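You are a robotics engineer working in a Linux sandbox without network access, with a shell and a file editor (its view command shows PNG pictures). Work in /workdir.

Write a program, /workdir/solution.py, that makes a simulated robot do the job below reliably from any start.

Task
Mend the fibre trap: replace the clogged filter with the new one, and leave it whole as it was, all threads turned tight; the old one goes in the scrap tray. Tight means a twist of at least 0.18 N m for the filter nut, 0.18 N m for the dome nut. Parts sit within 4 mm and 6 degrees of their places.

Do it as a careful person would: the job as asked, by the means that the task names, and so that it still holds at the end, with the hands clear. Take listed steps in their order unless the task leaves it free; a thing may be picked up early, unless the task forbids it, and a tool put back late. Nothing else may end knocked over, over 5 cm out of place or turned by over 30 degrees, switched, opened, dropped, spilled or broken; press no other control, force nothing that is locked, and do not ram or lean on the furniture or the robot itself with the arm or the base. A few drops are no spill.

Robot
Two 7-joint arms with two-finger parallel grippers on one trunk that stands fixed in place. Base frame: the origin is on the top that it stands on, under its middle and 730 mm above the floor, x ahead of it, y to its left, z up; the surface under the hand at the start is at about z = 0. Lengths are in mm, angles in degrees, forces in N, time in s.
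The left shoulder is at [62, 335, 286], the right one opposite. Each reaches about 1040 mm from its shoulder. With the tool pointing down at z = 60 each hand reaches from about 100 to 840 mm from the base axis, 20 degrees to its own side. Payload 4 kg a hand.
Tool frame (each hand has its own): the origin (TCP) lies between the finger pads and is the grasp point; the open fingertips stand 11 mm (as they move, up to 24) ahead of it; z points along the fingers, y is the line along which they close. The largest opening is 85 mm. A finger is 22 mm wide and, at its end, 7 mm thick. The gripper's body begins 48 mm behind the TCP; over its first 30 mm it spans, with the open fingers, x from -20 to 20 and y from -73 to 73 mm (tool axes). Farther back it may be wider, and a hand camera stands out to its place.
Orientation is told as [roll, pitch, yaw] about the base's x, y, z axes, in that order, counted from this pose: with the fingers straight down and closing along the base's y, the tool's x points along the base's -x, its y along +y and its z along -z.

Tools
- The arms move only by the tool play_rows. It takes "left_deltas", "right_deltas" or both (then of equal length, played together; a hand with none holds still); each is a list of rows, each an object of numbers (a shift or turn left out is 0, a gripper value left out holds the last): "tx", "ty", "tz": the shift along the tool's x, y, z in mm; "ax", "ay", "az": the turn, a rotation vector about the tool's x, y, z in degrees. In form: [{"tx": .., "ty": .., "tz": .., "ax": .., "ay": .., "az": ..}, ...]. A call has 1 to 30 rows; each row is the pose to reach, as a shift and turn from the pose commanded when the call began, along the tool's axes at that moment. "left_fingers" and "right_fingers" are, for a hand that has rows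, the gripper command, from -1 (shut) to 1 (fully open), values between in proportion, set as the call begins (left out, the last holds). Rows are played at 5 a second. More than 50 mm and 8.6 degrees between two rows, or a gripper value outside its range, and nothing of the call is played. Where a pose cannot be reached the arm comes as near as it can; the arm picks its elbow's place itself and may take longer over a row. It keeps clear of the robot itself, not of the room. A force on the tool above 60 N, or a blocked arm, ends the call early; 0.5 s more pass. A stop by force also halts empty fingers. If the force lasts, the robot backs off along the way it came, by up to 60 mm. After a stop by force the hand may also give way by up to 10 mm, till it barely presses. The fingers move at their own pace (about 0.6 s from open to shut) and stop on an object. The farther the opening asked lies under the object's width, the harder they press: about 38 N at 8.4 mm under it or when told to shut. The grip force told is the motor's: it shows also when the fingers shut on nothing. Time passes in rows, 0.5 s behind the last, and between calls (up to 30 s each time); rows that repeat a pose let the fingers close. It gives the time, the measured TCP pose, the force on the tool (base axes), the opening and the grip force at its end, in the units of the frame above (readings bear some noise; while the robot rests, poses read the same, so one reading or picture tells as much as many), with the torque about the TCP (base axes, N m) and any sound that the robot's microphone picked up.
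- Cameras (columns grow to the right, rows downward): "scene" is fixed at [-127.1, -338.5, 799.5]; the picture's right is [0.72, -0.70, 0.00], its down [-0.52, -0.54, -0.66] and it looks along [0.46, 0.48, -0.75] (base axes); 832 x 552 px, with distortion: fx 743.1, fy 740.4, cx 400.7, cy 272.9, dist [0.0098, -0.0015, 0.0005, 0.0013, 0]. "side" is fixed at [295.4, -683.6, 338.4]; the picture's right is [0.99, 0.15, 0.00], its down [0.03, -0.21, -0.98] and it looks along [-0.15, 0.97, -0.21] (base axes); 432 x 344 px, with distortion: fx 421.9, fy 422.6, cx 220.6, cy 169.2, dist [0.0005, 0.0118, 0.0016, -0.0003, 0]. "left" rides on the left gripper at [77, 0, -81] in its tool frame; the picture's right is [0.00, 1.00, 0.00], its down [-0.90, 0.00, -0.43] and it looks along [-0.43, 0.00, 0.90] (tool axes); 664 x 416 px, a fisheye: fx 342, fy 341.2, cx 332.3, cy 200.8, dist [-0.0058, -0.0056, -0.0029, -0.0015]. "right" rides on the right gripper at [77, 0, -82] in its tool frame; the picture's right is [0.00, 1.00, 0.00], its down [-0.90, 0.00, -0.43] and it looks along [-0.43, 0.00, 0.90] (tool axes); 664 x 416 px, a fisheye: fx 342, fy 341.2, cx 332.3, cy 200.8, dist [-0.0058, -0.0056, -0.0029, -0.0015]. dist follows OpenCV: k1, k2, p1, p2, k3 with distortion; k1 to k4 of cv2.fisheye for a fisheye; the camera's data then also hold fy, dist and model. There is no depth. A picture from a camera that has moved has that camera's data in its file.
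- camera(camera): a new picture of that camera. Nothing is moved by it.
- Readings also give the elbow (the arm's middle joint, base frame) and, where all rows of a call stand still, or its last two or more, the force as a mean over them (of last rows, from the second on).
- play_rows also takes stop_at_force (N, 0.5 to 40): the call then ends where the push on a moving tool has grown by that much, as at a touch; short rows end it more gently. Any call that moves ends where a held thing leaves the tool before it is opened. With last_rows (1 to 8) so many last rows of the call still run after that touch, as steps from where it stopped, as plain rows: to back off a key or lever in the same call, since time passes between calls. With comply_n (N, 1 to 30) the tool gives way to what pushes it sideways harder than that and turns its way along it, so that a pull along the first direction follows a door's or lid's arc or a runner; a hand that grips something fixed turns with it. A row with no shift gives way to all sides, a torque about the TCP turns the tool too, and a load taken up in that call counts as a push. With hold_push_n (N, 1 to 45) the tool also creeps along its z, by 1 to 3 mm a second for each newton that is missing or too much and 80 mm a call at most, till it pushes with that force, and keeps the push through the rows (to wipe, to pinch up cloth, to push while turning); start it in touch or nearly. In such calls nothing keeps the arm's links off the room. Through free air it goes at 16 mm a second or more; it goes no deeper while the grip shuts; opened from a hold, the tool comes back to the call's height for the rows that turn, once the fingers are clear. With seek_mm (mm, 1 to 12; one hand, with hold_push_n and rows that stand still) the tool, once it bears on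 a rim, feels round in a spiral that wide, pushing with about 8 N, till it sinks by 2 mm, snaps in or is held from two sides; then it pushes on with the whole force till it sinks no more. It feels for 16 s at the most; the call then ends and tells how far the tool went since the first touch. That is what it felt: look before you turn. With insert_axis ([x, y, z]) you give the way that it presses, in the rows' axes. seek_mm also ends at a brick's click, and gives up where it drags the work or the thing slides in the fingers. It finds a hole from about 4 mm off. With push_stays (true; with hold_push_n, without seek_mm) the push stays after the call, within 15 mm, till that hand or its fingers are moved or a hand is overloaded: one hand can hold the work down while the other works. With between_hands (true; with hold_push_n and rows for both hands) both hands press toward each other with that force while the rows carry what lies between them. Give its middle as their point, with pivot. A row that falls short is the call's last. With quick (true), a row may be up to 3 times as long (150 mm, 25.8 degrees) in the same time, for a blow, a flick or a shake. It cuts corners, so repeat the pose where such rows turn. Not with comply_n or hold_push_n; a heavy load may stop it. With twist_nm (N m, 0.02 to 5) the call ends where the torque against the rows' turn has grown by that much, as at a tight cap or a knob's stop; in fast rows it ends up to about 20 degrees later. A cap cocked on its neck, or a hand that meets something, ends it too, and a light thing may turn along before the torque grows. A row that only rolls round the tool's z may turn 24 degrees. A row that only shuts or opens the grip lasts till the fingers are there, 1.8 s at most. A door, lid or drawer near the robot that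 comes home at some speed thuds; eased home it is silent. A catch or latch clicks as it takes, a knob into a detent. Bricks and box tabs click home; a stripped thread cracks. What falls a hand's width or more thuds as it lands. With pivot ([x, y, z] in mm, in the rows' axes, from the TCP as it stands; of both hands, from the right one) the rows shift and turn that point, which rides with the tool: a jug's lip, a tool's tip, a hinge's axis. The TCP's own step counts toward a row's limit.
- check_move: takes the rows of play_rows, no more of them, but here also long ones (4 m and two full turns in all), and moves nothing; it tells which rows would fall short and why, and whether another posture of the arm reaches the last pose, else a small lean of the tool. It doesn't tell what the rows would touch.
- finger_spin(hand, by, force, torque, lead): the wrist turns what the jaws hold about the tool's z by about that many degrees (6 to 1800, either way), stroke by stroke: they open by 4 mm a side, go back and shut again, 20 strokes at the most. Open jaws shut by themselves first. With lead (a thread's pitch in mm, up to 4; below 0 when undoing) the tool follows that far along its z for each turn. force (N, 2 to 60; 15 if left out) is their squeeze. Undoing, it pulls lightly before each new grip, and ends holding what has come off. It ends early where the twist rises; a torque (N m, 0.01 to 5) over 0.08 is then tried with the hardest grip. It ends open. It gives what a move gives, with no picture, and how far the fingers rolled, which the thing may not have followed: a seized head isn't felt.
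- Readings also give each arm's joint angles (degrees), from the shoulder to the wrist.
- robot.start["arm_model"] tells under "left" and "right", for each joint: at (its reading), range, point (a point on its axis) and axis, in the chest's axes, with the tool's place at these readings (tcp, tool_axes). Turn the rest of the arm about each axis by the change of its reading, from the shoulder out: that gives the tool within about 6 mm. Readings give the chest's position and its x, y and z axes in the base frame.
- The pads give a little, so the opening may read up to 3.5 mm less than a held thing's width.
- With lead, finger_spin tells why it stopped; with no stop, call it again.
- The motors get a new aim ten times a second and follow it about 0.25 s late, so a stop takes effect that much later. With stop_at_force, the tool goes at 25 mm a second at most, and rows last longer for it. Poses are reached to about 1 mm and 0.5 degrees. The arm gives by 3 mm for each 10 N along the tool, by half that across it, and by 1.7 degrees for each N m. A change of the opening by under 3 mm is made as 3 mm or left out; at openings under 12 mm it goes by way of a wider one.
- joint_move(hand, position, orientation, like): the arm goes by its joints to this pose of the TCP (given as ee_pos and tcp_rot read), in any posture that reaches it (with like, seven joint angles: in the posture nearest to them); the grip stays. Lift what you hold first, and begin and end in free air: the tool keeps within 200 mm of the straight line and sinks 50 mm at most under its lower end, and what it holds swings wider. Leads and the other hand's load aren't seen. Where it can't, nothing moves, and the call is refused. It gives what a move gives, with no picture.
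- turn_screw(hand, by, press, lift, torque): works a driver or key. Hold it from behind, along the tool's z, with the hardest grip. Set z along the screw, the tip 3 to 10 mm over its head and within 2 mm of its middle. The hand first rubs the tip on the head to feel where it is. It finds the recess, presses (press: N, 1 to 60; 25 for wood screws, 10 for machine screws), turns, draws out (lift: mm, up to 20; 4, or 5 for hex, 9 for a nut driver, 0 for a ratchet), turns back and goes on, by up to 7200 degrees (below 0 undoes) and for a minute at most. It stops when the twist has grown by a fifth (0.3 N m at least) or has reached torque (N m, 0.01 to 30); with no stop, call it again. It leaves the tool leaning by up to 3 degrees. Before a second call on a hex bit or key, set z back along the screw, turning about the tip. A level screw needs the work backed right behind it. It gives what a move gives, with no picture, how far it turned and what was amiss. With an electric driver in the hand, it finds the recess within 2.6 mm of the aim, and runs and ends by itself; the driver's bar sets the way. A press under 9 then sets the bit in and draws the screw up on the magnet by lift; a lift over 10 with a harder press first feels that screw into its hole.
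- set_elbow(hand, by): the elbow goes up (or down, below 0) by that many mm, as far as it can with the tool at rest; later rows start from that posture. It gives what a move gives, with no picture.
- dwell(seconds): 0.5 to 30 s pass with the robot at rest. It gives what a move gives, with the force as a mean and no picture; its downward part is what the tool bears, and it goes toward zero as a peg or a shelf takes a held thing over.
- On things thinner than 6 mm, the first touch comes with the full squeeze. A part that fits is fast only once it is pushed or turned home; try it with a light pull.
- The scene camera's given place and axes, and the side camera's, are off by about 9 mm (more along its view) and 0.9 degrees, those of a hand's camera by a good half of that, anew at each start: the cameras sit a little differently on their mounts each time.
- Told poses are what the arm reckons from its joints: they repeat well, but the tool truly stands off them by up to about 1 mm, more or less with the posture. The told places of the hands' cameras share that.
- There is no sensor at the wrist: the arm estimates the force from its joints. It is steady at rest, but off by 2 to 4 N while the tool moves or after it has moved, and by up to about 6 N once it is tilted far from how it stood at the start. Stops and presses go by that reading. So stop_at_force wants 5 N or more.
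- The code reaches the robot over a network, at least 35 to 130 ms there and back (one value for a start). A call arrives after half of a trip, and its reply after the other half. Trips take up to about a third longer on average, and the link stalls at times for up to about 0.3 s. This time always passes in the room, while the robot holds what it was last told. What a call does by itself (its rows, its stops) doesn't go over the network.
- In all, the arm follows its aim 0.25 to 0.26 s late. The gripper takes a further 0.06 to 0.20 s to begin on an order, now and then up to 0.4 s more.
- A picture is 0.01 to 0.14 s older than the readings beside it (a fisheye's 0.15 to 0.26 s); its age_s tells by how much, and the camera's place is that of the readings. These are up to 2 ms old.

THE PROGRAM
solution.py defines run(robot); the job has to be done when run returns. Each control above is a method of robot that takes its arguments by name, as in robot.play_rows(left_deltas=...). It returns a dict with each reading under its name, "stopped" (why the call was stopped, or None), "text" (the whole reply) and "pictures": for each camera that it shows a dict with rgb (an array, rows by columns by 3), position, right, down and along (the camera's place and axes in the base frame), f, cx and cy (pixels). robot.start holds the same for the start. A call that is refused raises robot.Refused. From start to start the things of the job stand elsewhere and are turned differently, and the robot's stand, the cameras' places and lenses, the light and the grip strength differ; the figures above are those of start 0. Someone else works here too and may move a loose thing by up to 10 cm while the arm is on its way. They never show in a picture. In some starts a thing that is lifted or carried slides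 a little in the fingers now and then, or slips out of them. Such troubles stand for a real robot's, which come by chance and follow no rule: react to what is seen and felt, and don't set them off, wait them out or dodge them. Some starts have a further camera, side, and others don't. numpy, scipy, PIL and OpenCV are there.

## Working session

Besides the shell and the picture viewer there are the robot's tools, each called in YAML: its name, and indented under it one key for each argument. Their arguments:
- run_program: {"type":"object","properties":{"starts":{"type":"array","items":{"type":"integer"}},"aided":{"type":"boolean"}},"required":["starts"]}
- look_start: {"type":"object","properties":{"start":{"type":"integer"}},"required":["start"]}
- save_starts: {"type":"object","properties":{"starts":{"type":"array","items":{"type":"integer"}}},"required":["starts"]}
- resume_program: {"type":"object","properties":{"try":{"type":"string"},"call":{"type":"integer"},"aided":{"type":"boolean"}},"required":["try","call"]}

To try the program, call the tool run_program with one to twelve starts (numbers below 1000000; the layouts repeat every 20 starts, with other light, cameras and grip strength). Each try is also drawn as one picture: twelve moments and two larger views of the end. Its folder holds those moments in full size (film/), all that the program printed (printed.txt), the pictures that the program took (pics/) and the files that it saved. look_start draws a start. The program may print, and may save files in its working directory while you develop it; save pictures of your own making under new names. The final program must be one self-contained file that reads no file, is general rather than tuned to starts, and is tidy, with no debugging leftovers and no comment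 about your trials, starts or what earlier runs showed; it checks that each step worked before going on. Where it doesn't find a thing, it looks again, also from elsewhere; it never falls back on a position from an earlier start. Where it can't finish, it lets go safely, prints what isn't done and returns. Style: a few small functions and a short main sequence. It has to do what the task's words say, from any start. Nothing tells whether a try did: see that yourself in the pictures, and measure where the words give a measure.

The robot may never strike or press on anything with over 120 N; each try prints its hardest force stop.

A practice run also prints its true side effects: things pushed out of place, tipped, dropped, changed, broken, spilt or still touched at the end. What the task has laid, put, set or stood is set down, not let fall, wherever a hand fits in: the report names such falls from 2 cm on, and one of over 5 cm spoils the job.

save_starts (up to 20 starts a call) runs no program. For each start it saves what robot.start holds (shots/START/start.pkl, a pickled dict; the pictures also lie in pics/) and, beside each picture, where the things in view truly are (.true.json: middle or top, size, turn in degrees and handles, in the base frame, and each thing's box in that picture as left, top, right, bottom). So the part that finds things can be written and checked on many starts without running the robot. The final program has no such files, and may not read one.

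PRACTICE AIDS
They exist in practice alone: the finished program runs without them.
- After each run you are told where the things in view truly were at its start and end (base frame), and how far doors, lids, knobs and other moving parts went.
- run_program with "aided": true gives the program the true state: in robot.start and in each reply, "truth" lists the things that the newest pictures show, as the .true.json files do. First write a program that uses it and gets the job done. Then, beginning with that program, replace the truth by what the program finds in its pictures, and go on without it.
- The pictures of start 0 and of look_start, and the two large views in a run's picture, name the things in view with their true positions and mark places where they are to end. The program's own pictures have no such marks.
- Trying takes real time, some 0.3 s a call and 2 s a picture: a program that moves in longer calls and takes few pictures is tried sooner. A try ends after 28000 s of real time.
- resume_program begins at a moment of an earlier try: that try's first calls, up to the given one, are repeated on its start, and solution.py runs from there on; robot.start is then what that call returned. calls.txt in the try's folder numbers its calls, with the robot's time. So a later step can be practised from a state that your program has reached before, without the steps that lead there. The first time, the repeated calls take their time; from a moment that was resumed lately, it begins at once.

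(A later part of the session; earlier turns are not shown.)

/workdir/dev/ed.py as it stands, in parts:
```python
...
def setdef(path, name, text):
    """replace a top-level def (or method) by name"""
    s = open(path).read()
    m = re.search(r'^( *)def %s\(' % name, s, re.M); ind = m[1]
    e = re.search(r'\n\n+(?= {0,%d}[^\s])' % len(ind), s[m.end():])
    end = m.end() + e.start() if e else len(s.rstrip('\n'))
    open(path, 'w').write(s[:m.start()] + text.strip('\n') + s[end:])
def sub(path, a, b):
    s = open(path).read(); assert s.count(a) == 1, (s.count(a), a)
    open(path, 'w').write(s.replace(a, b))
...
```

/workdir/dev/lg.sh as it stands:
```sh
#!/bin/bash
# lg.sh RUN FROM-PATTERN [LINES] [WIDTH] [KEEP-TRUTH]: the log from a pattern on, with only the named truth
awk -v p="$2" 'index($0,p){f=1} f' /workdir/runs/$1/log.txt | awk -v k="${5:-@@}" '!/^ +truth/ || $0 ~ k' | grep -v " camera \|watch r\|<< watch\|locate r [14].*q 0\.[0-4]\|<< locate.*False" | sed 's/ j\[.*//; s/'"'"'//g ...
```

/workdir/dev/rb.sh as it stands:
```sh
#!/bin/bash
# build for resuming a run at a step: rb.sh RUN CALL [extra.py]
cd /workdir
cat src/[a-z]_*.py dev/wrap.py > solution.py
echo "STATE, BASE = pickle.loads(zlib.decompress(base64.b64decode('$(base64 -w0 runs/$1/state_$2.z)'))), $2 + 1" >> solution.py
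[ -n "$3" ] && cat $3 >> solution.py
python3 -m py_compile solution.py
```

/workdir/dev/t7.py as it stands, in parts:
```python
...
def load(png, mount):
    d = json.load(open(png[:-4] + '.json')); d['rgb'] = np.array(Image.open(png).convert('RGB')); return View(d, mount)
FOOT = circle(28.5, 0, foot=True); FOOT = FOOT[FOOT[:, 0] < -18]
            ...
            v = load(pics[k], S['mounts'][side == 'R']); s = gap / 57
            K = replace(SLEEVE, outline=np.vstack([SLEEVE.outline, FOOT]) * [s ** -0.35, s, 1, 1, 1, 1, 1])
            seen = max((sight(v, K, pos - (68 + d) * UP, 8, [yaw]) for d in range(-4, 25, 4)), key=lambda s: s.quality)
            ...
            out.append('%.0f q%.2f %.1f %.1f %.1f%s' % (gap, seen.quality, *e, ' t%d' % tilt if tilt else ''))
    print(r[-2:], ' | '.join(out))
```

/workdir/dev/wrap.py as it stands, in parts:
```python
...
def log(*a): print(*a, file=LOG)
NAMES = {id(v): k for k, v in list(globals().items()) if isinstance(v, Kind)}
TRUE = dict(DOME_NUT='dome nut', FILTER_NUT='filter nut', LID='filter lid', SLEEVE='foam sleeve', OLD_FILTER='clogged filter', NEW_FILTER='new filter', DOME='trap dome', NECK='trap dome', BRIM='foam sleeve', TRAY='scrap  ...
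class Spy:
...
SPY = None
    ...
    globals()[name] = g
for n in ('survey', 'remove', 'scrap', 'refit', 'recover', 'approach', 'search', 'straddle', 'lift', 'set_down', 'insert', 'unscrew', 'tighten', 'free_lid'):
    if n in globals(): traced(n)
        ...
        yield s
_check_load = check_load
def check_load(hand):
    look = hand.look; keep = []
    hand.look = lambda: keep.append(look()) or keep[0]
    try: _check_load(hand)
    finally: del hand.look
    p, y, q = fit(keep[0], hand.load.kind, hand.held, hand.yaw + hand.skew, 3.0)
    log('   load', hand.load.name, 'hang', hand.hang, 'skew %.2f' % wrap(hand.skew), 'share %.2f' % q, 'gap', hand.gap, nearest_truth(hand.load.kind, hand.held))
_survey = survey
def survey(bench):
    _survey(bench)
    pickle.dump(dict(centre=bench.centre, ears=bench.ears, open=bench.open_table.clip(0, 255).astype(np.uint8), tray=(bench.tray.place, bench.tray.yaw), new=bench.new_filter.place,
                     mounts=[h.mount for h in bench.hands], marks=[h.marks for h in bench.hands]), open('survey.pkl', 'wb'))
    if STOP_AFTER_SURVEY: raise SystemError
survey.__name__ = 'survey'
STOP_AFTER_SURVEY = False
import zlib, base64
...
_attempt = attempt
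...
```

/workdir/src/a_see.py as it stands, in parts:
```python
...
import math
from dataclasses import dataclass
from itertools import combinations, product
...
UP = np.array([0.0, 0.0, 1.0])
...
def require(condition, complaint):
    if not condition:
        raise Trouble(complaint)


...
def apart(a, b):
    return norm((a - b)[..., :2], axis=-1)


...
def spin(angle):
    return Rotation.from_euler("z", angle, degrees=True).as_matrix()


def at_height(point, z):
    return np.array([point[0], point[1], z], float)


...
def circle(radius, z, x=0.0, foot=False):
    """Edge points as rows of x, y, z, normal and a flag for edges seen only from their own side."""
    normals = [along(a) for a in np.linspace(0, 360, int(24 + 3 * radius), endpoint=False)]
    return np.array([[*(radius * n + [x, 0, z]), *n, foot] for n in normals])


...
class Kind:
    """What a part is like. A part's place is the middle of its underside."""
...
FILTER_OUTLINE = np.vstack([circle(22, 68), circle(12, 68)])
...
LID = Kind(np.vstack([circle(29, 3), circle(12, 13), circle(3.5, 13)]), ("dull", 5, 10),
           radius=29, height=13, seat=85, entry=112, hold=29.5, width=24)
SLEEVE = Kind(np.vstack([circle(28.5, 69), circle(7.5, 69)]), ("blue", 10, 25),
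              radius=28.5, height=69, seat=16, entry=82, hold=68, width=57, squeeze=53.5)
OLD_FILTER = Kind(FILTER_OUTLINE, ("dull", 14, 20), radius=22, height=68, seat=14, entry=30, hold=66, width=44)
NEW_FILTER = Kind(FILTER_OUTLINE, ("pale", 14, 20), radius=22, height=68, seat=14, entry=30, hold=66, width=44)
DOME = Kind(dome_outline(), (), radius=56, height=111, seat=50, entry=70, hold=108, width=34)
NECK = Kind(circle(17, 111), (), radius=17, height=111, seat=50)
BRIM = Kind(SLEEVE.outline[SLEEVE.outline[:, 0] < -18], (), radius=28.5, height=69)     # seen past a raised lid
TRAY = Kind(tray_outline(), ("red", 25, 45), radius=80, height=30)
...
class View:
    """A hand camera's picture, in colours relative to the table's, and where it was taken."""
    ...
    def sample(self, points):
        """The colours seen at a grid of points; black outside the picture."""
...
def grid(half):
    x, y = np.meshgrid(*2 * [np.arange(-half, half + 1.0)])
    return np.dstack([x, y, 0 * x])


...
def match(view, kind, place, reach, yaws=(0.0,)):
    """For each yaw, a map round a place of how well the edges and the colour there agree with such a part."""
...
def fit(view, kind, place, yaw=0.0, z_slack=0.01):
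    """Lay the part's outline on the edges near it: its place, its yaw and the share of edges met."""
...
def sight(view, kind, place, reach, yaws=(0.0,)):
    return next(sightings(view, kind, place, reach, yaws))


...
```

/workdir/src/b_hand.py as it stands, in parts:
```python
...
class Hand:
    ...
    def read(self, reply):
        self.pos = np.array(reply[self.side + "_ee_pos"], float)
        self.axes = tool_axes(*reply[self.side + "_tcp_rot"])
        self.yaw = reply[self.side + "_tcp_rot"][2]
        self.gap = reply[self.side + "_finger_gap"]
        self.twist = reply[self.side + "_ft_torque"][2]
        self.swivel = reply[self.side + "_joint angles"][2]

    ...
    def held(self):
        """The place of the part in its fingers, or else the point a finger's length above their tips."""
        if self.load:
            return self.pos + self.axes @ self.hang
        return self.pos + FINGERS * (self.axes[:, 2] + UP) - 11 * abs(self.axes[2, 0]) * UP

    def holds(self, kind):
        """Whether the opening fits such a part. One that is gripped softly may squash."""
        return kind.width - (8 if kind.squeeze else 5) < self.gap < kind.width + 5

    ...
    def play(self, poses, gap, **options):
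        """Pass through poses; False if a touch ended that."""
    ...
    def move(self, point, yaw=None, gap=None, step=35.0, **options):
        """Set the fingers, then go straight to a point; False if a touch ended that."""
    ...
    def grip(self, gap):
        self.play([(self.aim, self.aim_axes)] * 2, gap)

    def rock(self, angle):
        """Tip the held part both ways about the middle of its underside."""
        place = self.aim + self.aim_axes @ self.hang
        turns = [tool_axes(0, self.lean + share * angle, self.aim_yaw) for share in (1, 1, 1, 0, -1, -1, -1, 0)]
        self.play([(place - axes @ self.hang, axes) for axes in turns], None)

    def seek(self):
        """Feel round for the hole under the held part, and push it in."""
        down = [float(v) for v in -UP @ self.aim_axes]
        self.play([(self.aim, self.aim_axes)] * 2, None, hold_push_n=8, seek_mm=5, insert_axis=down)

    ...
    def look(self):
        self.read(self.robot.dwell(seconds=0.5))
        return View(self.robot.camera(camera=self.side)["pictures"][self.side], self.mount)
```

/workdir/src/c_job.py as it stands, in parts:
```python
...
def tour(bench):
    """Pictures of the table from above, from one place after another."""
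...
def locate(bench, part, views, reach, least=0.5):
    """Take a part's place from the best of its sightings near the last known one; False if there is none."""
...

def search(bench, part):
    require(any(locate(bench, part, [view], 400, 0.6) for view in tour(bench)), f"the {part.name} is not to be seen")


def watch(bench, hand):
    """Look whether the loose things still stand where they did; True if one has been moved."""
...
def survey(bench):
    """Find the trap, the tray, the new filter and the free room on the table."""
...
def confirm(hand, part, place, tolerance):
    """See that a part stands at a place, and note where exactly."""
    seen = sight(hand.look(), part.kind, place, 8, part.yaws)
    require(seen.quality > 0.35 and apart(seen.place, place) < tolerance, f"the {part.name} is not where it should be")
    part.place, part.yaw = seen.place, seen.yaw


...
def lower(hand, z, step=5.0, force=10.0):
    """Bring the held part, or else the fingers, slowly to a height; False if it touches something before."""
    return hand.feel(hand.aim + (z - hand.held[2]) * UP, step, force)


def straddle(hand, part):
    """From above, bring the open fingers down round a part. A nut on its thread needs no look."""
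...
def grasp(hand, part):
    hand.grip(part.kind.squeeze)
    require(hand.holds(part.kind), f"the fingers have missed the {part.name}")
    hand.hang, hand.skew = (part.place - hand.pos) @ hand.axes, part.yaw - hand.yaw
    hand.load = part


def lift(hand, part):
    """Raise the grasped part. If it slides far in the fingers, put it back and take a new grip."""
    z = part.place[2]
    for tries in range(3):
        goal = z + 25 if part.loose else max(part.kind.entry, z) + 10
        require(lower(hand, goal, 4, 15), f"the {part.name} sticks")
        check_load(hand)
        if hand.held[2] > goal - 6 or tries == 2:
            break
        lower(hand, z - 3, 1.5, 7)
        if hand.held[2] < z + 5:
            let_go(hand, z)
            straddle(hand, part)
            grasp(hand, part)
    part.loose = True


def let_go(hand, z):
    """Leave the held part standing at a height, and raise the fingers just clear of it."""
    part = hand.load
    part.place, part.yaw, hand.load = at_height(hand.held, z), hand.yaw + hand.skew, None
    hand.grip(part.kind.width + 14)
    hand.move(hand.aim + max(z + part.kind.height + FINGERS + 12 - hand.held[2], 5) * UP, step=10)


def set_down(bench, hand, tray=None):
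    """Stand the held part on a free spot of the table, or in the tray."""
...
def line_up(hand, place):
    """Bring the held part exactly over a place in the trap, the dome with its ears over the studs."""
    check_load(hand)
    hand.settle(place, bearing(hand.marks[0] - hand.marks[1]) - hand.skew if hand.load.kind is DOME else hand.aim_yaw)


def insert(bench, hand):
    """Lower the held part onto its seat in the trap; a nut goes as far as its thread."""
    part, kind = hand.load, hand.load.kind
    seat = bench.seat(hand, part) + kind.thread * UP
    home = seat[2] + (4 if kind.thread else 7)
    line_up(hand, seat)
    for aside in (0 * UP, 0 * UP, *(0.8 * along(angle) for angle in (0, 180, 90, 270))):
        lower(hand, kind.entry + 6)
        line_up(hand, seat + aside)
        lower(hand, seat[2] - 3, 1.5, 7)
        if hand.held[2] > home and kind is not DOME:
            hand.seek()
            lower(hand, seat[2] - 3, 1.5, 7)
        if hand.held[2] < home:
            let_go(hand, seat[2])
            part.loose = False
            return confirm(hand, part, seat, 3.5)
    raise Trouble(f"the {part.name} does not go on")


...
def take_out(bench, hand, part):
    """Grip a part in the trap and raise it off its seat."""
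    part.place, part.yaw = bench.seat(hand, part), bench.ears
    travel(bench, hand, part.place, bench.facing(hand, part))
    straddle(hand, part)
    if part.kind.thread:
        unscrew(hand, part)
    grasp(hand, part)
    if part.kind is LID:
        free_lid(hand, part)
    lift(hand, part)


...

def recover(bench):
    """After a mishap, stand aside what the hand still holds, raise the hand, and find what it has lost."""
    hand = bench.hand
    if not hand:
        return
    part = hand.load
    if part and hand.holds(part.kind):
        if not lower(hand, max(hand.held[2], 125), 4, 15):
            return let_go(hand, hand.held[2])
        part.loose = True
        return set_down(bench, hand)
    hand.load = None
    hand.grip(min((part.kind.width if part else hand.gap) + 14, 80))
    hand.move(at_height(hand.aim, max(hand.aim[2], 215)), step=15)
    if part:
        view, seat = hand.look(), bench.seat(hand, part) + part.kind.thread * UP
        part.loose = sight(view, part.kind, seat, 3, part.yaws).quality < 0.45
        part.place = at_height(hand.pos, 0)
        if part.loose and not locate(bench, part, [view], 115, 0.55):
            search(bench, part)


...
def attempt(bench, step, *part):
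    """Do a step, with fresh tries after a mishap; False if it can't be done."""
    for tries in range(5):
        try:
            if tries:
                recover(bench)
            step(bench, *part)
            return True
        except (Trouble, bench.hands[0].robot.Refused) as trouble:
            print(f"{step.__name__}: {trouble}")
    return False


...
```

```bash
cd /workdir && python3 - <<'F'
s=open('dev/t7.py').read()
a=s.index("            K = replace"); b=s.index("    print(r[-2:]")
s=s[:a]+'''            out.append(1)
            if tilt < 2 and gap < 55:
                row = []
                for e in (0, -0.35, -0.7):
                    K = replace(SLEEVE, outline=np.vstack([SLEEVE.outline, FOOT]) * [s ** e, s, 1, 1, 1, 1, 1])
                    seen = sight(v, K, at_height(pos, T[2]), 8, [yaw]); p, y, q = fit(v, K, seen.place, yaw, 3.0)
                    row += [seen.quality, *((seen.place - T) @ spin(yaw))[:2], p[2] - T[2]]
                R.append(row)
print(np.mean(R, 0).round(2).reshape(3, 4)); print(np.std(R, 0).round(2).reshape(3, 4))
'''
exec('R=[]\n'+s)
F
```

```text
[[ 0.74 -0.22 -0.04 -0.47]
 [ 0.68 -0.1  -0.07 -1.14]
 [ 0.62 -0.53 -0.08 -1.14]]
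[[0.04 0.72 0.63 0.51]
 [0.04 0.85 0.71 0.6 ]
 [0.04 1.03 0.74 0.73]]
```

```bash
cd /workdir && python3 dev/slips.py runs/038_start* | cut -c1-200 | head -30; dev/lg.sh 038_start69 "STEP refit sleeve" 70 130 "foam" | awk '/gap: 53.5/{f=1} f' | grep -v "^see" | head -16
```

```text
038_start60 lifts 16 carry 502s: filter lid #530 +28s x1 z0 yaw0 tilt-3; foam sleeve #723 +19s x-0 z3 yaw0 tilt4; foam sleeve #745 +52s x-1 z0 yaw0 tilt-4; foam sleeve #793 +20s x-0 z1 yaw-1 tilt6; fo
038_start61 lifts 10 carry 354s: foam sleeve #690 +28s x-1 z4 yaw0 tilt2; foam sleeve #750 +4s x-1 z-3 yaw0 tilt0; foam sleeve #755 +10s x0 z-4 yaw-0 tilt0; foam sleeve #763 +16s x2 z-61 yaw-3 tilt0
038_start62 lifts 16 carry 500s: dome nut OUT #179 +8s z215; foam sleeve #693 +30s x-0 z4 yaw2 tilt3; foam sleeve #714 +63s x1 z0 yaw1 tilt-3; foam sleeve #781 +13s x0 z-3 yaw0 tilt0; foam sleeve #789
038_start63 lifts 15 carry 476s: filter nut #434 +3s x0 z0 yaw5 tilt0; clogged filter #592 +18s x-1 z0 yaw-5 tilt0; foam sleeve #793 +30s x0 z1 yaw0 tilt3; foam sleeve #795 +38s x2 z1 yaw0 tilt-3
038_start64 lifts 4 carry 110s: dome nut #178 +6s x-1 z1 yaw-5 tilt0
038_start65 lifts 15 carry 440s: filter lid #560 +27s x-0 z0 yaw1 tilt-5
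038_start66 lifts 14 carry 376s: 
038_start68 lifts 4 carry 104s: dome nut #311 +3s x1 z0 yaw-3 tilt0; dome nut #312 +4s x-1 z0 yaw-20 tilt0
038_start69 lifts 14 carry 388s: foam sleeve #671 +8s x-1 z-3 yaw-0 tilt0; foam sleeve #683 +22s x0 z-2 yaw0 tilt0; foam sleeve #684 +26s x0 z-10 yaw-1 tilt0
038_start71 lifts 15 carry 464s: filter lid #518 +23s x0 z0 yaw0 tilt-3; foam sleeve #697 +20s x1 z1 yaw0 tilt6; foam sleeve #719 +50s x-0 z1 yaw0 tilt-6
038_start73 lifts 10 carry 396s: dome nut #318 +9s x-1 z1 yaw-8 tilt0; foam sleeve #778 +22s x-2 z-14 yaw-0 tilt1; foam sleeve #779 +26s x-0 z-94 yaw1 tilt-2
038_start79 lifts 9 carry 319s: foam sleeve #722 +24s x-0 z2 yaw-0 tilt7; foam sleeve #723 +26s x3 z-38 yaw-1 tilt-7
#665 t1364.7 L 2x[0,0,0,0] {gap: 53.5} -> [210.2,-170.3,68] [0.1,-0.2,179.9] F[-2,-0.9,-2.8] gap 54.0/1.1
>> lift left sleeve @665
#666 t1366.6 L 7x[0,0,-25,0] {saf: 15} -> [210.1,-170.6,93] [0.2,-0.1,179.9] F[-1.8,-0.1,-1.6] gap 54.4/1.7
truth foam sleeve [210,-171,58] yaw -15.0 tilt 0 [23,92]
truth foam sleeve [210,-171,56] yaw -15.0 tilt 0 [22,91]
load sleeve hang [ 4.89 -0.21 67.98] skew -179.90 share 0.50 gap 54.4 err [4.75 0.48 2.9 ] tyaw -15.0 tilt 0
#669 t1369.3 L 4x[0,0,-122,0]  -> [210.5,-170.2,215.3] [0.2,-0.1,179.9] F[-2,-1.1,-3.4] gap 54.0/1.9
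truth foam sleeve [210,-171,177] yaw -15.0 tilt 0 [142,212]
#670 t1371.1 L 6x[27.1,-200.3,0.3,0]  -> [238.1,30,214.6] [0.4,-0.2,179.9] F[-2.9,-0.7,-0.4] gap 54.0/1.5
truth foam sleeve [237,30,174] yaw -15.0 tilt 0 [139,209]
#671 t1374.1 L 12x[0,0,0,89.9]  -> [237.9,29.8,214.8] [0.2,0.1,90] F[-2,0.8,-1.1] gap 54.0/1.0
truth foam sleeve [238,30,171] yaw -105.0 tilt 0 [136,205]
#672 t1374.9 L 1x[-0.3,0.8,-0.4,0]  -> [236.6,30.1,214.5] [0.2,0.1,90.1] F[-2.2,1.2,-1.2] gap 54.0/1.3
truth foam sleeve [236,30,169] yaw -105.0 tilt 0 [135,204]
>> insert . left @672
truth foam sleeve [237,30,168] yaw -105.0 tilt 0 [134,203]
```

```bash
cd /workdir && cat dev/ed.py && grep -n "STEP refit sleeve" runs/038_start69/log.txt runs/038_start62/log.txt && cat > dev/w5.py <<'F'
def experiment(robot): pass
def insert(bench, hand):
    robot = hand.robot
    def tr(tag):
        robot.camera(camera=hand.side)
        t = [t for t in robot.truth if t['name'] == 'foam sleeve'][0]
        print(tag, 't%.1f' % robot.t, 'gap', hand.gap, hand.force, 'hang %.1f' % (hand.pos[2] - t['centre'][2] + 34.5), t['centre'][:2], t['tilt'])
    line_up(hand, bench.seat(hand, hand.load)); tr('over')
    lower(hand, 88); line_up(hand, bench.seat(hand, hand.load)); tr('low')
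    lower(hand, 84)
    for gap in (54, 50, 55, 50, 56):
        hand.grip(gap); tr('ask %s' % gap)
        hand.read(robot.dwell(seconds=2)); tr('   wait')
    raise SystemError
F
python3 - <<'F'
import sys; sys.path.insert(0,'dev')
from ed import *
sub(A,'from dataclasses import dataclass','from dataclasses import dataclass, replace')
sub(A,'radius=28.5, height=69, seat=16, entry=82, hold=68, width=57, squeeze=53.5)','radius=28.5, height=69, seat=16, entry=82, hold=60, width=57, squeeze=50)')
sub(A,'OLD_FILTER = Kind(FILTER_OUTLINE, ("dull", 14, 20), radius=22, height=68, seat=14, entry=30, hold=66, width=44)','OLD_FILTER = Kind(FILTER_OUTLINE, ("dull", 14, 20), radius=22, height=68, seat=14, entry=30, hold=61, width=44)')
sub(A,'NEW_FILTER = Kind(FILTER_OUTLINE, ("pale", 14, 20), radius=22, height=68, seat=14, entry=30, hold=66, width=44)','NEW_FILTER = replace(OLD_FILTER, paint=("pale", 14, 20))')
sub(A,'BRIM = Kind(SLEEVE.outline[SLEEVE.outline[:, 0] < -18], (), radius=28.5, height=69)     # seen past a raised lid',
      'HEM = Kind(np.array([edge for edge in circle(28.5, 0) if edge[0] < -18]), (), radius=28.5, height=0)    # of the sleeve')
sub(B,'''        self.twist = reply''','''        self.force = reply[self.side + "_grasp_force"]
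        self.twist = reply''')
sub(B,'''        """Whether the opening fits such a part. One that is gripped softly may squash."""
        return kind.width - (8 if kind.squeeze else 5) < self.gap < kind.width + 5''','''        """Whether the opening fits such a part; a soft one may be squashed, but then pushes back."""
        return abs(self.gap - kind.width) < 4.5 or bool(kind.squeeze) and self.gap < kind.width and self.force > 1''')
a=open(B).read(); i=a.index('    def rock('); j=a.index('    def seek(')
a=a[:i]+'''    def rock(self, angle):
        """Tip the held part toward one finger and then the other, about the middle of its underside."""
        place = self.aim + self.aim_axes @ self.hang
        rolls = angle * np.sin(np.linspace(0, 2 * math.pi, 25)[1:])
        turns = [self.aim_axes @ Rotation.from_euler("x", roll, degrees=True).as_matrix() for roll in rolls]
        self.play([(place - axes @ self.hang, axes) for axes in turns], None)

'''+a[j:]
open(B,'w').write(a)
setdef(C,'check_load','''def check_load(hand):
    """See that the part is still in the fingers, and how it hangs there now; a tall one may have slid far."""
    kind, view = hand.load.kind, hand.look()
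    require(hand.holds(kind), "it slipped out of the fingers")
    if kind is SLEEVE:
        kind = replace(kind, outline=np.vstack([kind.outline, HEM.outline]) * [1, hand.gap / kind.width, 1, 1, 1, 1, 1])
    yaws = hand.yaw + hand.skew + (np.arange(-12, 13, 2) if kind is DOME else np.zeros(1))
    drops = range(-4, 29, 4) if kind.height > 50 else [0]
    seen = max((sight(view, kind, hand.held - drop * UP, 8, yaws) for drop in drops), key=lambda s: s.quality)
    if seen.quality > 0.35:
        place, yaw, _ = fit(view, kind, seen.place, seen.yaw, 3.0 if kind.height > 50 else 0.01)
        if abs(place[2] - hand.held[2]) < 4 and kind is not DOME:
            place = sight(view, kind, hand.held, 8, yaws).place
        hand.hang, hand.skew = (place - hand.pos) @ hand.axes, (yaw - hand.yaw) * (kind is DOME)
''')
sub(C,'hand.hang, hand.skew = (part.place - hand.pos) @ hand.axes, part.yaw - hand.yaw','hand.hang, hand.skew = (part.place - hand.pos) @ hand.axes, (part.yaw - hand.yaw) * (part.kind is DOME)')
setdef(C,'free_lid','''def sleeve_stays(hand, height, tolerance):
    """Raise the lid by so much, and see whether the sleeve is still on its seat."""
    require(lower(hand, LID.seat + height, 3, 15), "the lid sticks")
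    seat = at_height(hand.marks[2], SLEEVE.seat)
    seen = sight(hand.look(), HEM, seat, 4, [hand.yaw])
    return seen.quality > 0.5 and apart(seen.place, seat) < tolerance


def free_lid(hand):
    """The sleeve may cling to the lid: rock the lid on the rod's tip till it comes away alone."""
    for angle in (9, 13, 17, 17, 20, 20):
        if sleeve_stays(hand, 20, 2):
            break
        hand.rock(angle)
    require(sleeve_stays(hand, 37, 3.5), "the sleeve clings to the lid")
''')
sub(C,'free_lid(hand, part)','free_lid(hand)')
F
sed -i "s/BRIM='foam sleeve'/HEM='foam sleeve'/" dev/wrap.py
sed -i 's/^def experiment(robot): pass$//' dev/w5.py
dev/rb.sh 038_start69 $(grep "STEP refit sleeve" runs/038_start69/log.txt | sed 's/.*@//') dev/w5.py; echo built
```

```text
import re
def setdef(path, name, text):
    """replace a top-level def (or method) by name"""
    s = open(path).read()
    m = re.search(r'^( *)def %s\(' % name, s, re.M); ind = m[1]
    e = re.search(r'\n\n+(?= {0,%d}[^\s])' % len(ind), s[m.end():])
    end = m.end() + e.start() if e else len(s.rstrip('\n'))
    open(path, 'w').write(s[:m.start()] + text.strip('\n') + s[end:])
def sub(path, a, b):
    s = open(path).read(); assert s.count(a) == 1, (s.count(a), a)
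    open(path, 'w').write(s.replace(a, b))
A, B, C = '/workdir/src/a_see.py', '/workdir/src/b_hand.py', '/workdir/src/c_job.py'
runs/038_start69/log.txt:920:== STEP refit sleeve @647
runs/038_start62/log.txt:931:== STEP refit sleeve @639
built
```

resume_program:
  try: "038_start69"
  call: 647
  aided: true

```text
start 69: the program ran to its end; ended at 1443 s after 81 calls; force stops 0; side effects: none; picture: runs/043_start69/film.png
truly, at the start (base frame, mm): new filter middle [164.0, -124.0, 34.0], turned -65.0 degrees; foam sleeve middle [237.0, 30.0, 51.0], turned -90.0 degrees; filter lid middle [237.0, 30.0, 92.0], turned -90.0 degrees; trap dome middle [237.0, 30.0, 106.0], turned -90.0 degrees; filter nut middle [237.0, 30.0, 105.0], turned -90.0 degrees; dome nut middle [237.0, 118.0, 63.0], turned -90.0 degrees; dome nut middle [237.0, -58.0, 63.0], turned -90.0 degrees; scrap tray top [184.0, 235.0, 4.0], turned -91.0 degrees; fibre trap leaflet middle [477.0, 70.0, 133.0], turned -78.0 degrees; scrap tray middle [184.0, 235.0, 15.0], turned -91.0 degrees; clamp bar middle [247.0, -327.0, 21.0], turned 0.0 degrees; clamp bar middle [247.0, -375.0, 21.0], turned 0.0 degrees
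truly, at the end (base frame, mm): new filter middle [237.0, 31.0, 48.0], turned -100.0 degrees; foam sleeve middle [237.0, 44.0, 106.0], turned 62.0 degrees; filter lid middle [108.0, -100.0, 7.0], turned -30.0 degrees; trap dome middle [298.0, -200.0, 56.0], turned -135.0 degrees; filter nut middle [159.0, -191.0, 7.0], turned 113.0 degrees; dome nut middle [78.0, 150.0, 7.0], turned -70.0 degrees; dome nut middle [90.0, -160.0, 7.0], turned 110.0 degrees; clogged filter middle [192.0, 227.0, 38.0], turned 165.0 degrees; scrap tray top [184.0, 235.0, 4.0], turned -91.0 degrees; fibre trap leaflet middle [477.0, 70.0, 133.0], turned -78.0 degrees; scrap tray middle [184.0, 235.0, 15.0], turned -91.0 degrees; clamp bar middle [247.0, -327.0, 21.0], turned 0.0 degrees; strip holder middle [247.0, -393.0, 9.0], turned -90.0 degrees
refit: it slipped out of the fingers
over t1415.0 gap 50.8 2.3 hang 62.6 [238.0, 33.0] 0
low t1422.2 gap 50.8 1.6 hang 63.6 [237.0, 35.0] 0
ask 54 t1424.0 gap 53.6 0.2 hang 73.2 [237.0, 44.0] 21
   wait t1426.7 gap 53.6 0.1 hang 73.3 [237.0, 44.0] 22
ask 50 t1428.3 gap 53.2 8.5 hang 73.3 [237.0, 44.0] 22
   wait t1431.0 gap 52.8 7.9 hang 73.3 [237.0, 44.0] 22
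ask 55 t1432.1 gap 55.2 0.1 hang 73.3 [237.0, 44.0] 22
   wait t1434.8 gap 55.2 0.0 hang 73.3 [237.0, 44.0] 22
ask 50 t1436.1 gap 53.2 7.2 hang 73.4 [237.0, 44.0] 22
   wait t1438.8 gap 53.2 7.1 hang 73.4 [237.0, 44.0] 22
ask 56 t1439.9 gap 56.4 0.1 hang 72.4 [237.0, 44.0] 22
   wait t1442.6 gap 56.4 0.1 hang 72.5 [237.0, 44.0] 22
calls 80 t 1442.6 cpu 11
```

```bash
cd /workdir && dev/lg.sh 043_start69 ">> lift" 120 135 "foam" | grep -v "^<<\|^>> app\|^>> str" | awk '!/1x\[/' | head -62
```

```text
>> lift left sleeve @40
#41 t1401.2 L 7x[0,0,-25,0] {saf: 15} -> [209.5,-169.9,85] [-0.1,0,0.4] F[-2.8,-1.7,-0.5] gap 51.2/1.9
truth foam sleeve [210,-170,59] yaw -15.0 tilt 0 [24,93]
truth foam sleeve [210,-170,58] yaw -15.0 tilt 0 [24,93]
see None check_load r 8 [ 208.97 -169.98   24.4 ] yaw 0.3 q 0.72 d [-0.08 -0.04 -0.  ] 
load sleeve hang [ 0.43  0.03 60.2 ] skew 0.00 share 0.54 gap 50.8 err [-1.03  0.02  0.4 ] tyaw -15.0 tilt 0
#44 t1404.8 L 4x[0,0,-130.3,0]  -> [209.2,-170.3,214.7] [-0.1,0,0.4] F[-0.7,-1,-1.9] gap 50.8/1.6
truth foam sleeve [210,-170,188] yaw -15.0 tilt 0 [153,222]
#45 t1407.4 L 6x[-29,200.3,-0.3,0]  -> [237.7,29.9,215.1] [-0.1,0,0.4] F[-1.7,0.2,-1.2] gap 51.2/2.4
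truth foam sleeve [238,30,187] yaw -15.0 tilt 0 [153,222]
#46 t1410.4 L 12x[0,0,0,-89.9]  -> [238.1,29.6,215.4] [0.2,-0.1,89.8] F[-1.9,0.3,-3.3] gap 50.8/1.5
truth foam sleeve [238,30,187] yaw 75.0 tilt 0 [152,222]
truth foam sleeve [237,30,187] yaw 75.0 tilt 0 [152,222]
see None check_load r 8 [237.21  27.91 155.  ] yaw 97.2 q 0.54 d [-0.15 -1.47 -0.  ] 
load sleeve hang [ 1.9   0.17 60.2 ] skew 0.00 share 0.50 gap 51.2 err [ 0.21 -2.09  3.  ] tyaw 75.0 tilt 0
truth foam sleeve [237,32,187] yaw 75.0 tilt 0 [152,221]
truth foam sleeve [238,33,187] yaw 75.0 tilt 0 [152,221]
#53 t1418.5 L 14x[0,0,66.9,0] {saf: 10} -> [237.5,32.5,148.4] [0.2,-0.1,90.3] F[-0.9,-0.8,-1.3] gap 50.8/1.6
truth foam sleeve [237,33,120] yaw 75.0 tilt 0 [85,155]
see None check_load r 8 [237.67  29.05  88.1 ] yaw 90.2 q 0.62 d [ 0.64 -1.75 -0.  ] 
load sleeve hang [ 3.66 -0.46 60.19] skew 0.00 share 0.48 gap 50.8 err [ 0.67 -3.95  3.1 ] tyaw 75.0 tilt 0
truth foam sleeve [236,34,120] yaw 75.0 tilt 0 [85,154]
truth foam sleeve [237,34,119] yaw 75.0 tilt 0 [85,154]
truth foam sleeve [237,35,119] yaw 75.0 tilt 0 [85,154]
truth foam sleeve [237,34,117] yaw 75.0 tilt 0 [82,151]
#61 t1424.0 L 2x[0,0,0,0] {gap: 54} -> [237.2,33.9,144.7] [0.1,-0.1,90.3] F[-2.1,2.6,-1] gap 53.6/0.2
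truth foam sleeve [237,44,106] yaw 62.0 tilt 21 [60,152]
truth foam sleeve [237,44,106] yaw 62.0 tilt 22 [60,152]
#65 t1428.3 L 2x[0,0,0,0] {gap: 50} -> [237.2,33.8,144.8] [0.1,-0.1,90.3] F[-1.8,2.6,-0.3] gap 53.2/8.5
#69 t1432.1 L 2x[0,0,0,0] {gap: 55} -> [237.2,33.9,144.8] [0.1,-0.1,90.3] F[-1.9,2.7,-0.8] gap 55.2/0.1
#73 t1436.1 L 2x[0,0,0,0] {gap: 50} -> [237.2,33.9,144.9] [0.1,-0.1,90.3] F[-1.9,2.9,-0.3] gap 53.2/7.2
#77 t1439.9 L 2x[0,0,0,0] {gap: 56} -> [237.3,33.8,143.9] [0.1,-0.1,90.3] F[-2.7,2,-1] gap 56.4/0.1
```

```bash
cd /workdir && python3 - <<'F'
import re,glob
for r in sorted(glob.glob('runs/038_*'))+['runs/043_start69']:
    L=open(r+'/log.txt').read()
    if 'STEP refit sleeve' not in L: continue
    L=L[L.index('STEP refit sleeve'):]; L=L[:(L+'STEP refit lid').index('STEP refit lid')]
    out=[]; on=False
    for l in L.split('\n'):
        m=re.match(r'#\d+ t(\S+) [LR] .*-> (\[.*?\]) .* gap (\S+)/(\S+)',l)
        if m:
            t,pos,gap=float(m[1]),eval(m[2]),float(m[3])
            if re.search(r"'gap': (53.5|50.0)",l): on=True; t0=t; out.append([]); h0=None
            elif "'gap'" in l: on=False
        m=re.search(r'truth foam sleeve (\[.*?\])',l)
        if m and on:
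            h=pos[2]-eval(m[1])[2]+34.5
            if h0 is None or abs(h-h0)>1.6: out[-1].append('%.0fs g%.1f h%.0f'%(t-t0,gap,h)); h0=h
    print(r[-2:],' || '.join(', '.join(o[:7]) for o in out))
F
dev/lg.sh 043_start69 "STEP refit" 60 135 "foam" | grep -v "^<<\|^see" | awk '/gap: 50/{f=1} f' | head -8
```

```text
60 2s g54.0 h68, 21s g54.0 h65 || 0s g54.0 h68, 53s g54.0 h66 || 0s g54.3 h68
61 2s g52.1 h69, 30s g52.1 h65 || 0s g52.1 h67, 2s g52.4 h69, 2s g52.4 h71, 5s g52.1 h73, 6s g52.1 h76, 8s g52.7 h78, 8s g52.7 h80
62 0s g52.9 h68, 32s g53.2 h65 || 0s g54.8 h68 || 0s g52.1 h67, 2s g52.1 h70, 7s g52.4 h72, 8s g52.4 h74, 12s g52.4 h76, 15s g52.4 h78, 18s g52.4 h80 || 2s g54.0 h70, 5s g54.0 h72, 10s g54.0 h76, 19s g54.0 h78, 26s g54.0 h82, 31s g54.3 h84
63 0s g54.1 h68, 53s g54.1 h66 || 0s g54.1 h67, 2s g54.1 h69
65 0s g53.5 h67, 43s g53.5 h65 || 2s g54.0 h68
66 2s g53.9 h68, 38s g56.8 h70
69 2s g54.4 h70, 2s g54.4 h72, 6s g54.0 h75, 9s g54.0 h78, 10s g54.0 h80, 12s g54.4 h82, 24s g54.4 h86
71 2s g53.9 h68, 22s g53.9 h66 || 2s g53.9 h68
73 0s g54.1 h68, 20s g54.1 h70 || 0s g52.1 h68, 24s g54.8 h82, 28s g54.8 h177
79 2s g54.0 h67, 26s g54.0 h65, 28s g54.0 h103
69  || 0s g50.8 h60, 2s g51.2 h62, 22s g51.2 h64 ||  || 
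#17 t1366.4 L 2x[0,0,0,0] {gap: 50} -> [209,-170.1,59.3] [-0.1,0,-0.1] F[-3.4,0.5,-3.2] gap 52.8/2.2
| stopped in row 2 (left hand): the held thing left the tool; 
!! refit it slipped out of the fingers @17
>> recover . @17
#18 t1368.3 L 2x[0,0,0,0] {gap: 66.8} -> [208.7,-170.1,60.5] [-0.1,0,-0.1] F[-3.3,1,-2.3] gap 67.2/0.1
truth foam sleeve [209,-170,35] yaw -15.0 tilt 0 [0,69]
#19 t1371.1 L 11x[0,-0.3,-155.7,-0]  -> [209.4,-170.5,216.8] [-0.2,0,-0.1] F[-2.8,-0.4,-0.5] gap 67.2/0.0
>> refit . sleeve @19
```

```bash
cd /workdir && for r in 60 61 62 63 65 66 69 71 73 79; do dev/lg.sh 038_start$r "STEP refit new filter" 100 150 "new filter" | awk '/STEP refit sleeve/{exit} />> insert/{f=1} f' | grep "seek\|see NEW_FILTER confirm\|truth new" | tail -2 | sed 's/see NEW_FILTER confirm r 8//; s/truth new filter//; s/yaw[^d]*d / d /; s/yaw.*//' | tr '\n' ' '; python3 -c "
import pickle,numpy as np
S=pickle.load(open('runs/038_start$r/survey.pkl','rb')); print(np.round([m[2][:2] for m in S['marks']],1).tolist())"; done
```

```text
 [238,30,48]   [238.35  29.71  14.  ]  d [ 0.37 -0.43 -0.  ] err [ 0.35 -0.29 -0.  ] t [[238.0, 30.1], [234.9, 30.4]]
 [238,-20,48]   [237.34 -19.78  14.  ]  d [ 1.08 -0.11  0.  ] err [-0.66  0.22  0.  ] t [[236.3, -19.7], [237.7, -20.1]]
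 [236,30,48]   [236.8   30.14  14.  ]  d [-0.32 -0.2   0.  ] err [0.8  0.14 0.  ] t [[237.1, 30.3], [237.7, 29.0]]
 [287,-71,70]   [287,-71,70]  [[287.9, -70.5], [287.3, -70.3]]
 [238,30,48]   [237.47  29.54  14.  ]  d [ 0.41 -0.55 -0.  ] err [-0.53 -0.46 -0.  ] t [[237.1, 30.1], [235.8, 30.4]]
 [238,-71,48]   [237.57 -70.09  14.  ]  d [ 0.39 -0.25 -0.  ] err [-0.43  0.91 -0.  ] t [[237.2, -69.8], [237.6, -70.4]]
 [237,30,48]   [237.51  30.11  14.  ]  d [ 0.26 -0.16 -0.  ] err [ 0.51  0.11 -0.  ] t [[237.2, 30.3], [238.0, 29.9]]
 [337,30,48]   [337.02  29.87  14.  ]  d [ 0.19 -0.57 -0.  ] err [ 0.02 -0.13 -0.  ] t [[336.8, 30.4], [335.2, 29.3]]
 [237,31,48]   [237.93  29.88  14.  ]  d [ 0.03  0.63 -0.  ] err [ 0.93 -1.12 -0.  ] t [[237.1, 30.3], [237.9, 29.2]]
 [337,80,48]   [338.55  79.62  14.  ]  d [ 0.22 -0.12 -0.  ] err [ 1.55 -0.38 -0.  ] t [[337.0, 79.8], [338.3, 79.7]]
```

```bash
cd /workdir && for r in 60 62 63 65 66 69 71; do echo -n "$r: "; awk '/== STEP refit/{printf "%s%s ", (n++?"| ":""), $4 substr($5,1,1)} /seek_mm/{printf "S "} /^!!.*refit/{printf "X "}' runs/038_start$r/log.txt; echo; done; python3 - <<'F'
import re, json, pickle, glob
exec(open('/workdir/src/a_see.py').read())
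from PIL import Image
def load(png, mount):
    d = json.load(open(png[:-4] + '.json')); d['rgb'] = np.array(Image.open(png).convert('RGB')); return View(d, mount)
r='runs/038_start66'; S = pickle.load(open(r + '/survey.pkl', 'rb')); L = open(r + '/log.txt').read()
pics = [p for p in sorted(glob.glob(r + '/pics/*.png'), key=lambda p: int(p.split('/')[-1].split('_')[0])) if '/000_' not in p]
k=-1; ims=[]
for l in L.split('\n'):
    if re.match(r'#\d+ camera', l): k += 1
    if l.startswith('   load sleeve') or l.startswith('   load new'): ims.append(k)
out=[]
for k in (ims[4], ims[-1]):
    side='right' in pics[k]; v=load(pics[k], S['mounts'][side]); c=at_height(S['marks'][side][2],50)
    P=v.sample(c+grid(280)/4); out.append((P[::-1]*200).clip(0,255).astype(np.uint8))
    for R in (48,50,52,54,56,58): cv2.circle(out[-1],(280,280),R*4,(0,255,0) if R%4 else (255,255,0),1) if R in(48,56) else 0
Image.fromarray(np.hstack(out)).save('dev/m.png')
F
```

```text
60: newf | sleeve@ X X | lid@ | filtern X | dome@ | rightd | leftd 
62: newf | sleeve@ X X X | lid@ | filtern X | dome@ | rightd | leftd S 
63: newf X | sleeve@ X | lid@ | filtern | dome@ | rightd S | leftd 
65: newf | sleeve@ X | lid@ | filtern | dome@ | rightd | leftd 
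66: newf | sleeve@ | lid@ | filtern | dome@ | rightd S | leftd S 
69: newf | sleeve@ | lid@ | filtern | dome@ | rightd | leftd 
71: newf | sleeve@ X | lid@ | filtern | dome@ X | rightd | leftd 
```

View /workdir/dev/m.png

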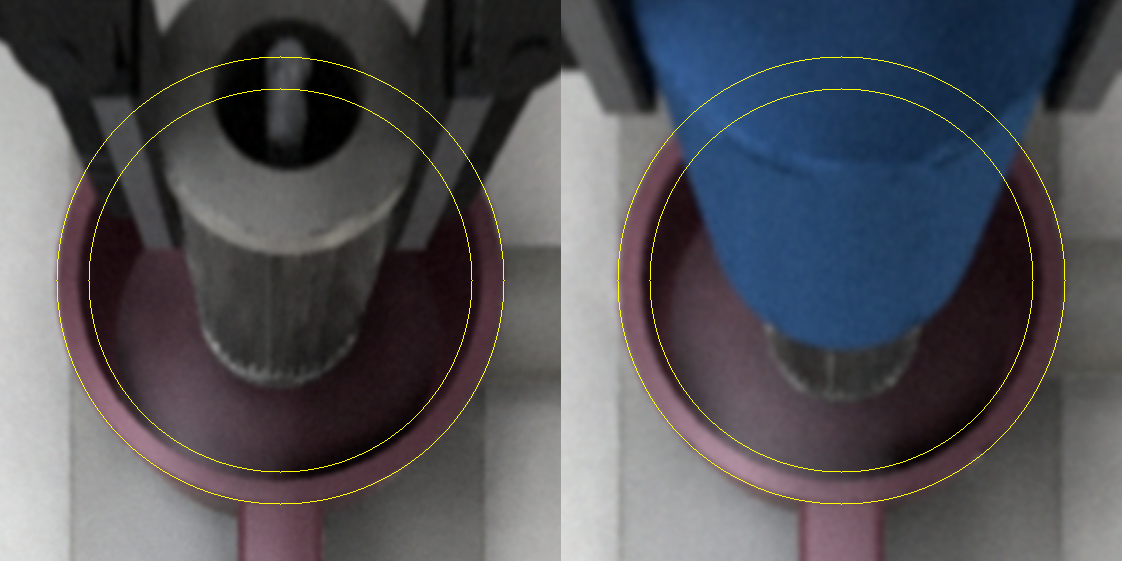

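```bash
cd /workdir && grep -h "^!! \(refit\|remove\|scrap\|survey\)" runs/038_start{60,62,63,65,66,69,71}/log.txt | sed 's/@.*//' | sort | uniq -c; for r in 60 62; do dev/lg.sh 038_start$r "STEP refit filter nut" 60 150 "filter nut" | grep -B5 -m1 "^!!"; done;  dev/lg.sh 038_start71 "STEP refit dome" 90 150 "trap dome" | grep -B7 -m1 "^!!"
```

```text
      8 !! refit it slipped out of the fingers 
      1 !! refit the dome is not where it should be 
      2 !! refit the filter nut is not where it should be 
      1 !! refit the new filter is not where it should be 
      1 !! remove it slipped out of the fingers 
#927 t1700.1 R 4x[-0.4,-0.1,0,0] {gap: 41} -> [90.8,152.6,215.5] [0.2,0.1,-149.9] F[-1.3,0.3,0.2] gap 40.7/0.1
#928 t1704.7 R 20x[0,0,99.7,0] {saf: 10} -> [91.1,151.5,115.3] [0.2,0,-149.9] F[-2.1,3,-0.6] gap 40.7/0.2
#929 t1708.0 R 14x[-0.4,-0.8,69.8,0] {saf: 10} -> [90,151.5,45.7] [0.2,0.1,-149.9] F[-1.6,1.8,0.3] gap 40.7/0.0
truth filter nut [149,216,7] yaw -98.0 tilt 0 [0,14]
see FILTER_NUT confirm r 8 [ 90.13 144.37   0.  ] yaw 0.0 q -0.00 d [-0.32 -8.03  0.  ] err [-58.87 -71.63   0.  ] tyaw -98.0 tilt 0
!! straddle the filter nut is not where it should be @931
#914 t1742.1 L 4x[1.3,1.3,0,0] {gap: 41} -> [70.3,-170.7,214.5] [0.2,0.1,-135] F[-0.2,1.5,0.5] gap 40.8/0.1
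#915 t1746.7 L 20x[0,0,99.1,0] {saf: 10} -> [70.2,-171.1,115.9] [0.1,0.1,-135] F[-0.6,1.7,1] gap 40.8/0.2
#916 t1750.1 L 14x[0.7,1,69.4,0] {saf: 10} -> [71.6,-170.9,45.7] [0.1,0.1,-135] F[-0.8,1.6,1.5] gap 40.8/0.0
truth filter nut [34,-110,7] yaw 102.0 tilt 0 [0,14]
see FILTER_NUT confirm r 8 [  70.32 -179.49    0.  ] yaw -0.0 q 0.00 d [ 0.28 -8.52 -0.  ] err [ 36.32 -69.49   0.  ] tyaw 102.0 tilt 0
!! straddle the filter nut is not where it should be @918
<< locate . dome [.] 115 = True cpu 3.9
<< approach = right cpu 4.3
>> straddle right dome @946
#947 t1868.1 R 4x[-0.7,0.5,0,0] {gap: 48} -> [150.5,119.5,215] [-0.1,0,-149.9] F[1.9,-1.5,-0.8] gap 48.1/0.0
#948 t1871.7 R 15x[0,0,72,0] {saf: 10} -> [150.2,119.9,143] [-0.1,0,-149.9] F[0.3,-0.5,-0.5] gap 48.1/0.0
truth trap dome [109,62,56] yaw -60.0 tilt 0 [0,111]
see DOME confirm r 8 [154.32 115.48  -0.  ] yaw -159.7 q 0.12 d [ 4.35 -5.09  0.  ] err [45.32 53.48 -0.  ] tyaw -60.0 tilt 0
!! straddle the dome is not where it should be @950
```

```bash
cd /workdir && grep -h "   load dome hang" runs/038_start*/log.txt | python3 -c "
import sys,re,numpy as np
E=np.array([[float(v) for v in re.search(r'err \[(.*?)\]',l)[1].split()] for l in sys.stdin if 'err' in l]); print(len(E),E.mean(0),E.std(0),E.min(0),E.max(0))"
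python3 - <<'F'
import sys; sys.path.insert(0,'dev')
from ed import *
sub(A,'hold=60, width=57, squeeze=50)','hold=56, width=57, squeeze=54)')
sub(B,'''        """Whether the opening fits such a part; a soft one may be squashed, but then pushes back."""
        return abs(self.gap - kind.width) < 4.5 or bool(kind.squeeze) and self.gap < kind.width and self.force > 1''',
'''        """Whether the opening fits such a part. One that is gripped softly may squash."""
        return kind.width - (18 if kind.squeeze else 5) < self.gap < kind.width + 5''')
setdef(C,'check_load','''def check_load(hand):
    """See that the part is still in the fingers, and how it hangs there now; a tall one may have slid far."""
    kind, view = hand.load.kind, hand.look()
    if kind is SLEEVE:
        kind = replace(kind, outline=np.vstack([kind.outline, HEM.outline]) * [1, hand.gap / kind.width, 1, 1, 1, 1, 1])
    yaws = hand.yaw + hand.skew + (np.arange(-12, 13, 2) if kind is DOME else np.zeros(1))
    drops = range(-4, 29, 4) if kind.height > 50 else [0]
    seen = max((sight(view, kind, hand.held - drop * UP, 8, yaws) for drop in drops), key=lambda s: s.quality)
    require(hand.holds(kind) and (hand.force > 2 or seen.quality > 0.35), "it slipped out of the fingers")
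    if seen.quality > 0.35:
        place, yaw, _ = fit(view, kind, seen.place, seen.yaw, 3.0 if kind.height > 50 else 0.01)
        if abs(place[2] - hand.held[2]) < 4 and kind in (OLD_FILTER, NEW_FILTER):
            place = sight(view, kind, hand.held, 8).place
        hand.hang, hand.skew = (place - hand.pos) @ hand.axes, (yaw - hand.yaw) * (kind is DOME)
''')
setdef(C,'lift','''def lift(hand, part):
    """Raise the grasped part, a soft one slowly. If it slides in the fingers, put it back and take a new grip."""
    z = part.place[2]
    for tries in range(4):
        goal = z + 25 if part.loose else max(part.kind.entry, z) + 10
        require(lower(hand, goal, 1 if hand.force < 5 else 4, 15), f"the {part.name} sticks")
        check_load(hand)
        if hand.held[2] > goal - 3.5 or tries == 3:
            break
        lower(hand, z - 3, 1.5, 7)
        if hand.held[2] < z + 5:
            let_go(hand, z)
            straddle(hand, part)
            grasp(hand, part)
    part.loose = True
''')
sub(C,'''            part.loose = False
            return confirm(hand, part, seat, 3.5)''','''            confirm(hand, part, seat, 3.5)
            part.loose = False
            return''')
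setdef(C,'search','''def search(bench, part):
    """Look for a part all over the table."""
    part.place = at_height(bench.centre if part.place is None else part.place, 0)
    require(any(locate(bench, part, [view], 400, 0.6) for view in tour(bench)), f"the {part.name} is not to be seen")
''')
setdef(C,'recover','''def recover(bench):
    """After a mishap, put down what the hand still holds, raise the hand, and find what it has lost."""
    hand = bench.hand
    if not hand:
        return
    part = hand.load
    if part:
        clear = part.loose and lower(hand, max(hand.held[2], 125), 4, 15)
        hand.grip(0.8 * part.kind.squeeze)
        if hand.holds(part.kind) and hand.force > 2:
            return set_down(bench, hand) if clear else insert(bench, hand)
        hand.load = None
    hand.grip(min((part.kind.width if part else hand.gap) + 14, 80))
    hand.move(at_height(hand.aim, max(hand.aim[2], 215)), step=15)
    if part:
        view, seat = hand.look(), bench.seat(hand, part) + part.kind.thread * UP
        part.loose = sight(view, part.kind, seat, 3, part.yaws).quality < 0.45
        part.place = at_height(hand.pos, 0)
        if part.loose and not locate(bench, part, [view], 115, 0.55):
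            search(bench, part)
''')
sub(C,'for tries in range(5):\n        try:','for tries in range(8):\n        try:')
F
cat > dev/w6.py <<'F'
_refit2 = refit
def refit(bench, part):
    raise SystemError
def attempt(bench, step, *part, _a=attempt):
    if step.__name__ == 'refit' and part[0].name == 'sleeve':
        global STATE
        STATE = None
        for k in range(CYCLES):
            print('cycle', k, 'refit', _attempt(bench, _refit2, *part), SPY.n)
            if part[0].loose: break
            if k < CYCLES - 1: _attempt(bench, remove, *part)
        raise SystemError
    return _a(bench, step, *part)
CYCLES = 8
F
dev/rb.sh 038_start69 647 dev/w6.py
```

```text
45 [ 0.03822222 -0.17       -0.22844444] [0.72210584 0.5745375  0.43796984] [-2.07 -1.61 -0.96] [1.23 0.82 1.06]
```

resume_program:
  try: "038_start69"
  call: 647
  aided: true

```text
start 69: the program ran to its end; ended at 2497 s after 741 calls; force stops 0; side effects: none; picture: runs/044_start69/film.png
truly, at the start (base frame, mm): new filter middle [164.0, -124.0, 34.0], turned -65.0 degrees; foam sleeve middle [237.0, 30.0, 51.0], turned -90.0 degrees; filter lid middle [237.0, 30.0, 92.0], turned -90.0 degrees; trap dome middle [237.0, 30.0, 106.0], turned -90.0 degrees; filter nut middle [237.0, 30.0, 105.0], turned -90.0 degrees; dome nut middle [237.0, 118.0, 63.0], turned -90.0 degrees; dome nut middle [237.0, -58.0, 63.0], turned -90.0 degrees; scrap tray top [184.0, 235.0, 4.0], turned -91.0 degrees; fibre trap leaflet middle [477.0, 70.0, 133.0], turned -78.0 degrees; scrap tray middle [184.0, 235.0, 15.0], turned -91.0 degrees; clamp bar middle [247.0, -327.0, 21.0], turned 0.0 degrees; clamp bar middle [247.0, -375.0, 21.0], turned 0.0 degrees
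truly, at the end (base frame, mm): new filter middle [237.0, 30.0, 48.0], turned -94.0 degrees; foam sleeve middle [237.0, 30.0, 51.0], turned 75.0 degrees; filter lid middle [108.0, -100.0, 7.0], turned -30.0 degrees; trap dome middle [298.0, -200.0, 56.0], turned -135.0 degrees; filter nut middle [159.0, -191.0, 7.0], turned 113.0 degrees; dome nut middle [78.0, 150.0, 7.0], turned -70.0 degrees; dome nut middle [90.0, -160.0, 7.0], turned 110.0 degrees; clogged filter middle [192.0, 227.0, 38.0], turned 165.0 degrees; scrap tray top [184.0, 235.0, 4.0], turned -91.0 degrees; fibre trap leaflet middle [477.0, 70.0, 133.0], turned -78.0 degrees; scrap tray middle [184.0, 235.0, 15.0], turned -91.0 degrees; clamp bar middle [247.0, -327.0, 21.0], turned 0.0 degrees; strip holder middle [247.0, -393.0, 9.0], turned -90.0 degrees
cycle 0 refit True 47
cycle 1 refit True 148
cycle 2 refit True 256
cycle 3 refit True 342
cycle 4 refit True 450
cycle 5 refit True 530
cycle 6 refit True 649
cycle 7 refit True 740
calls 740 t 2496.5 cpu 85
```

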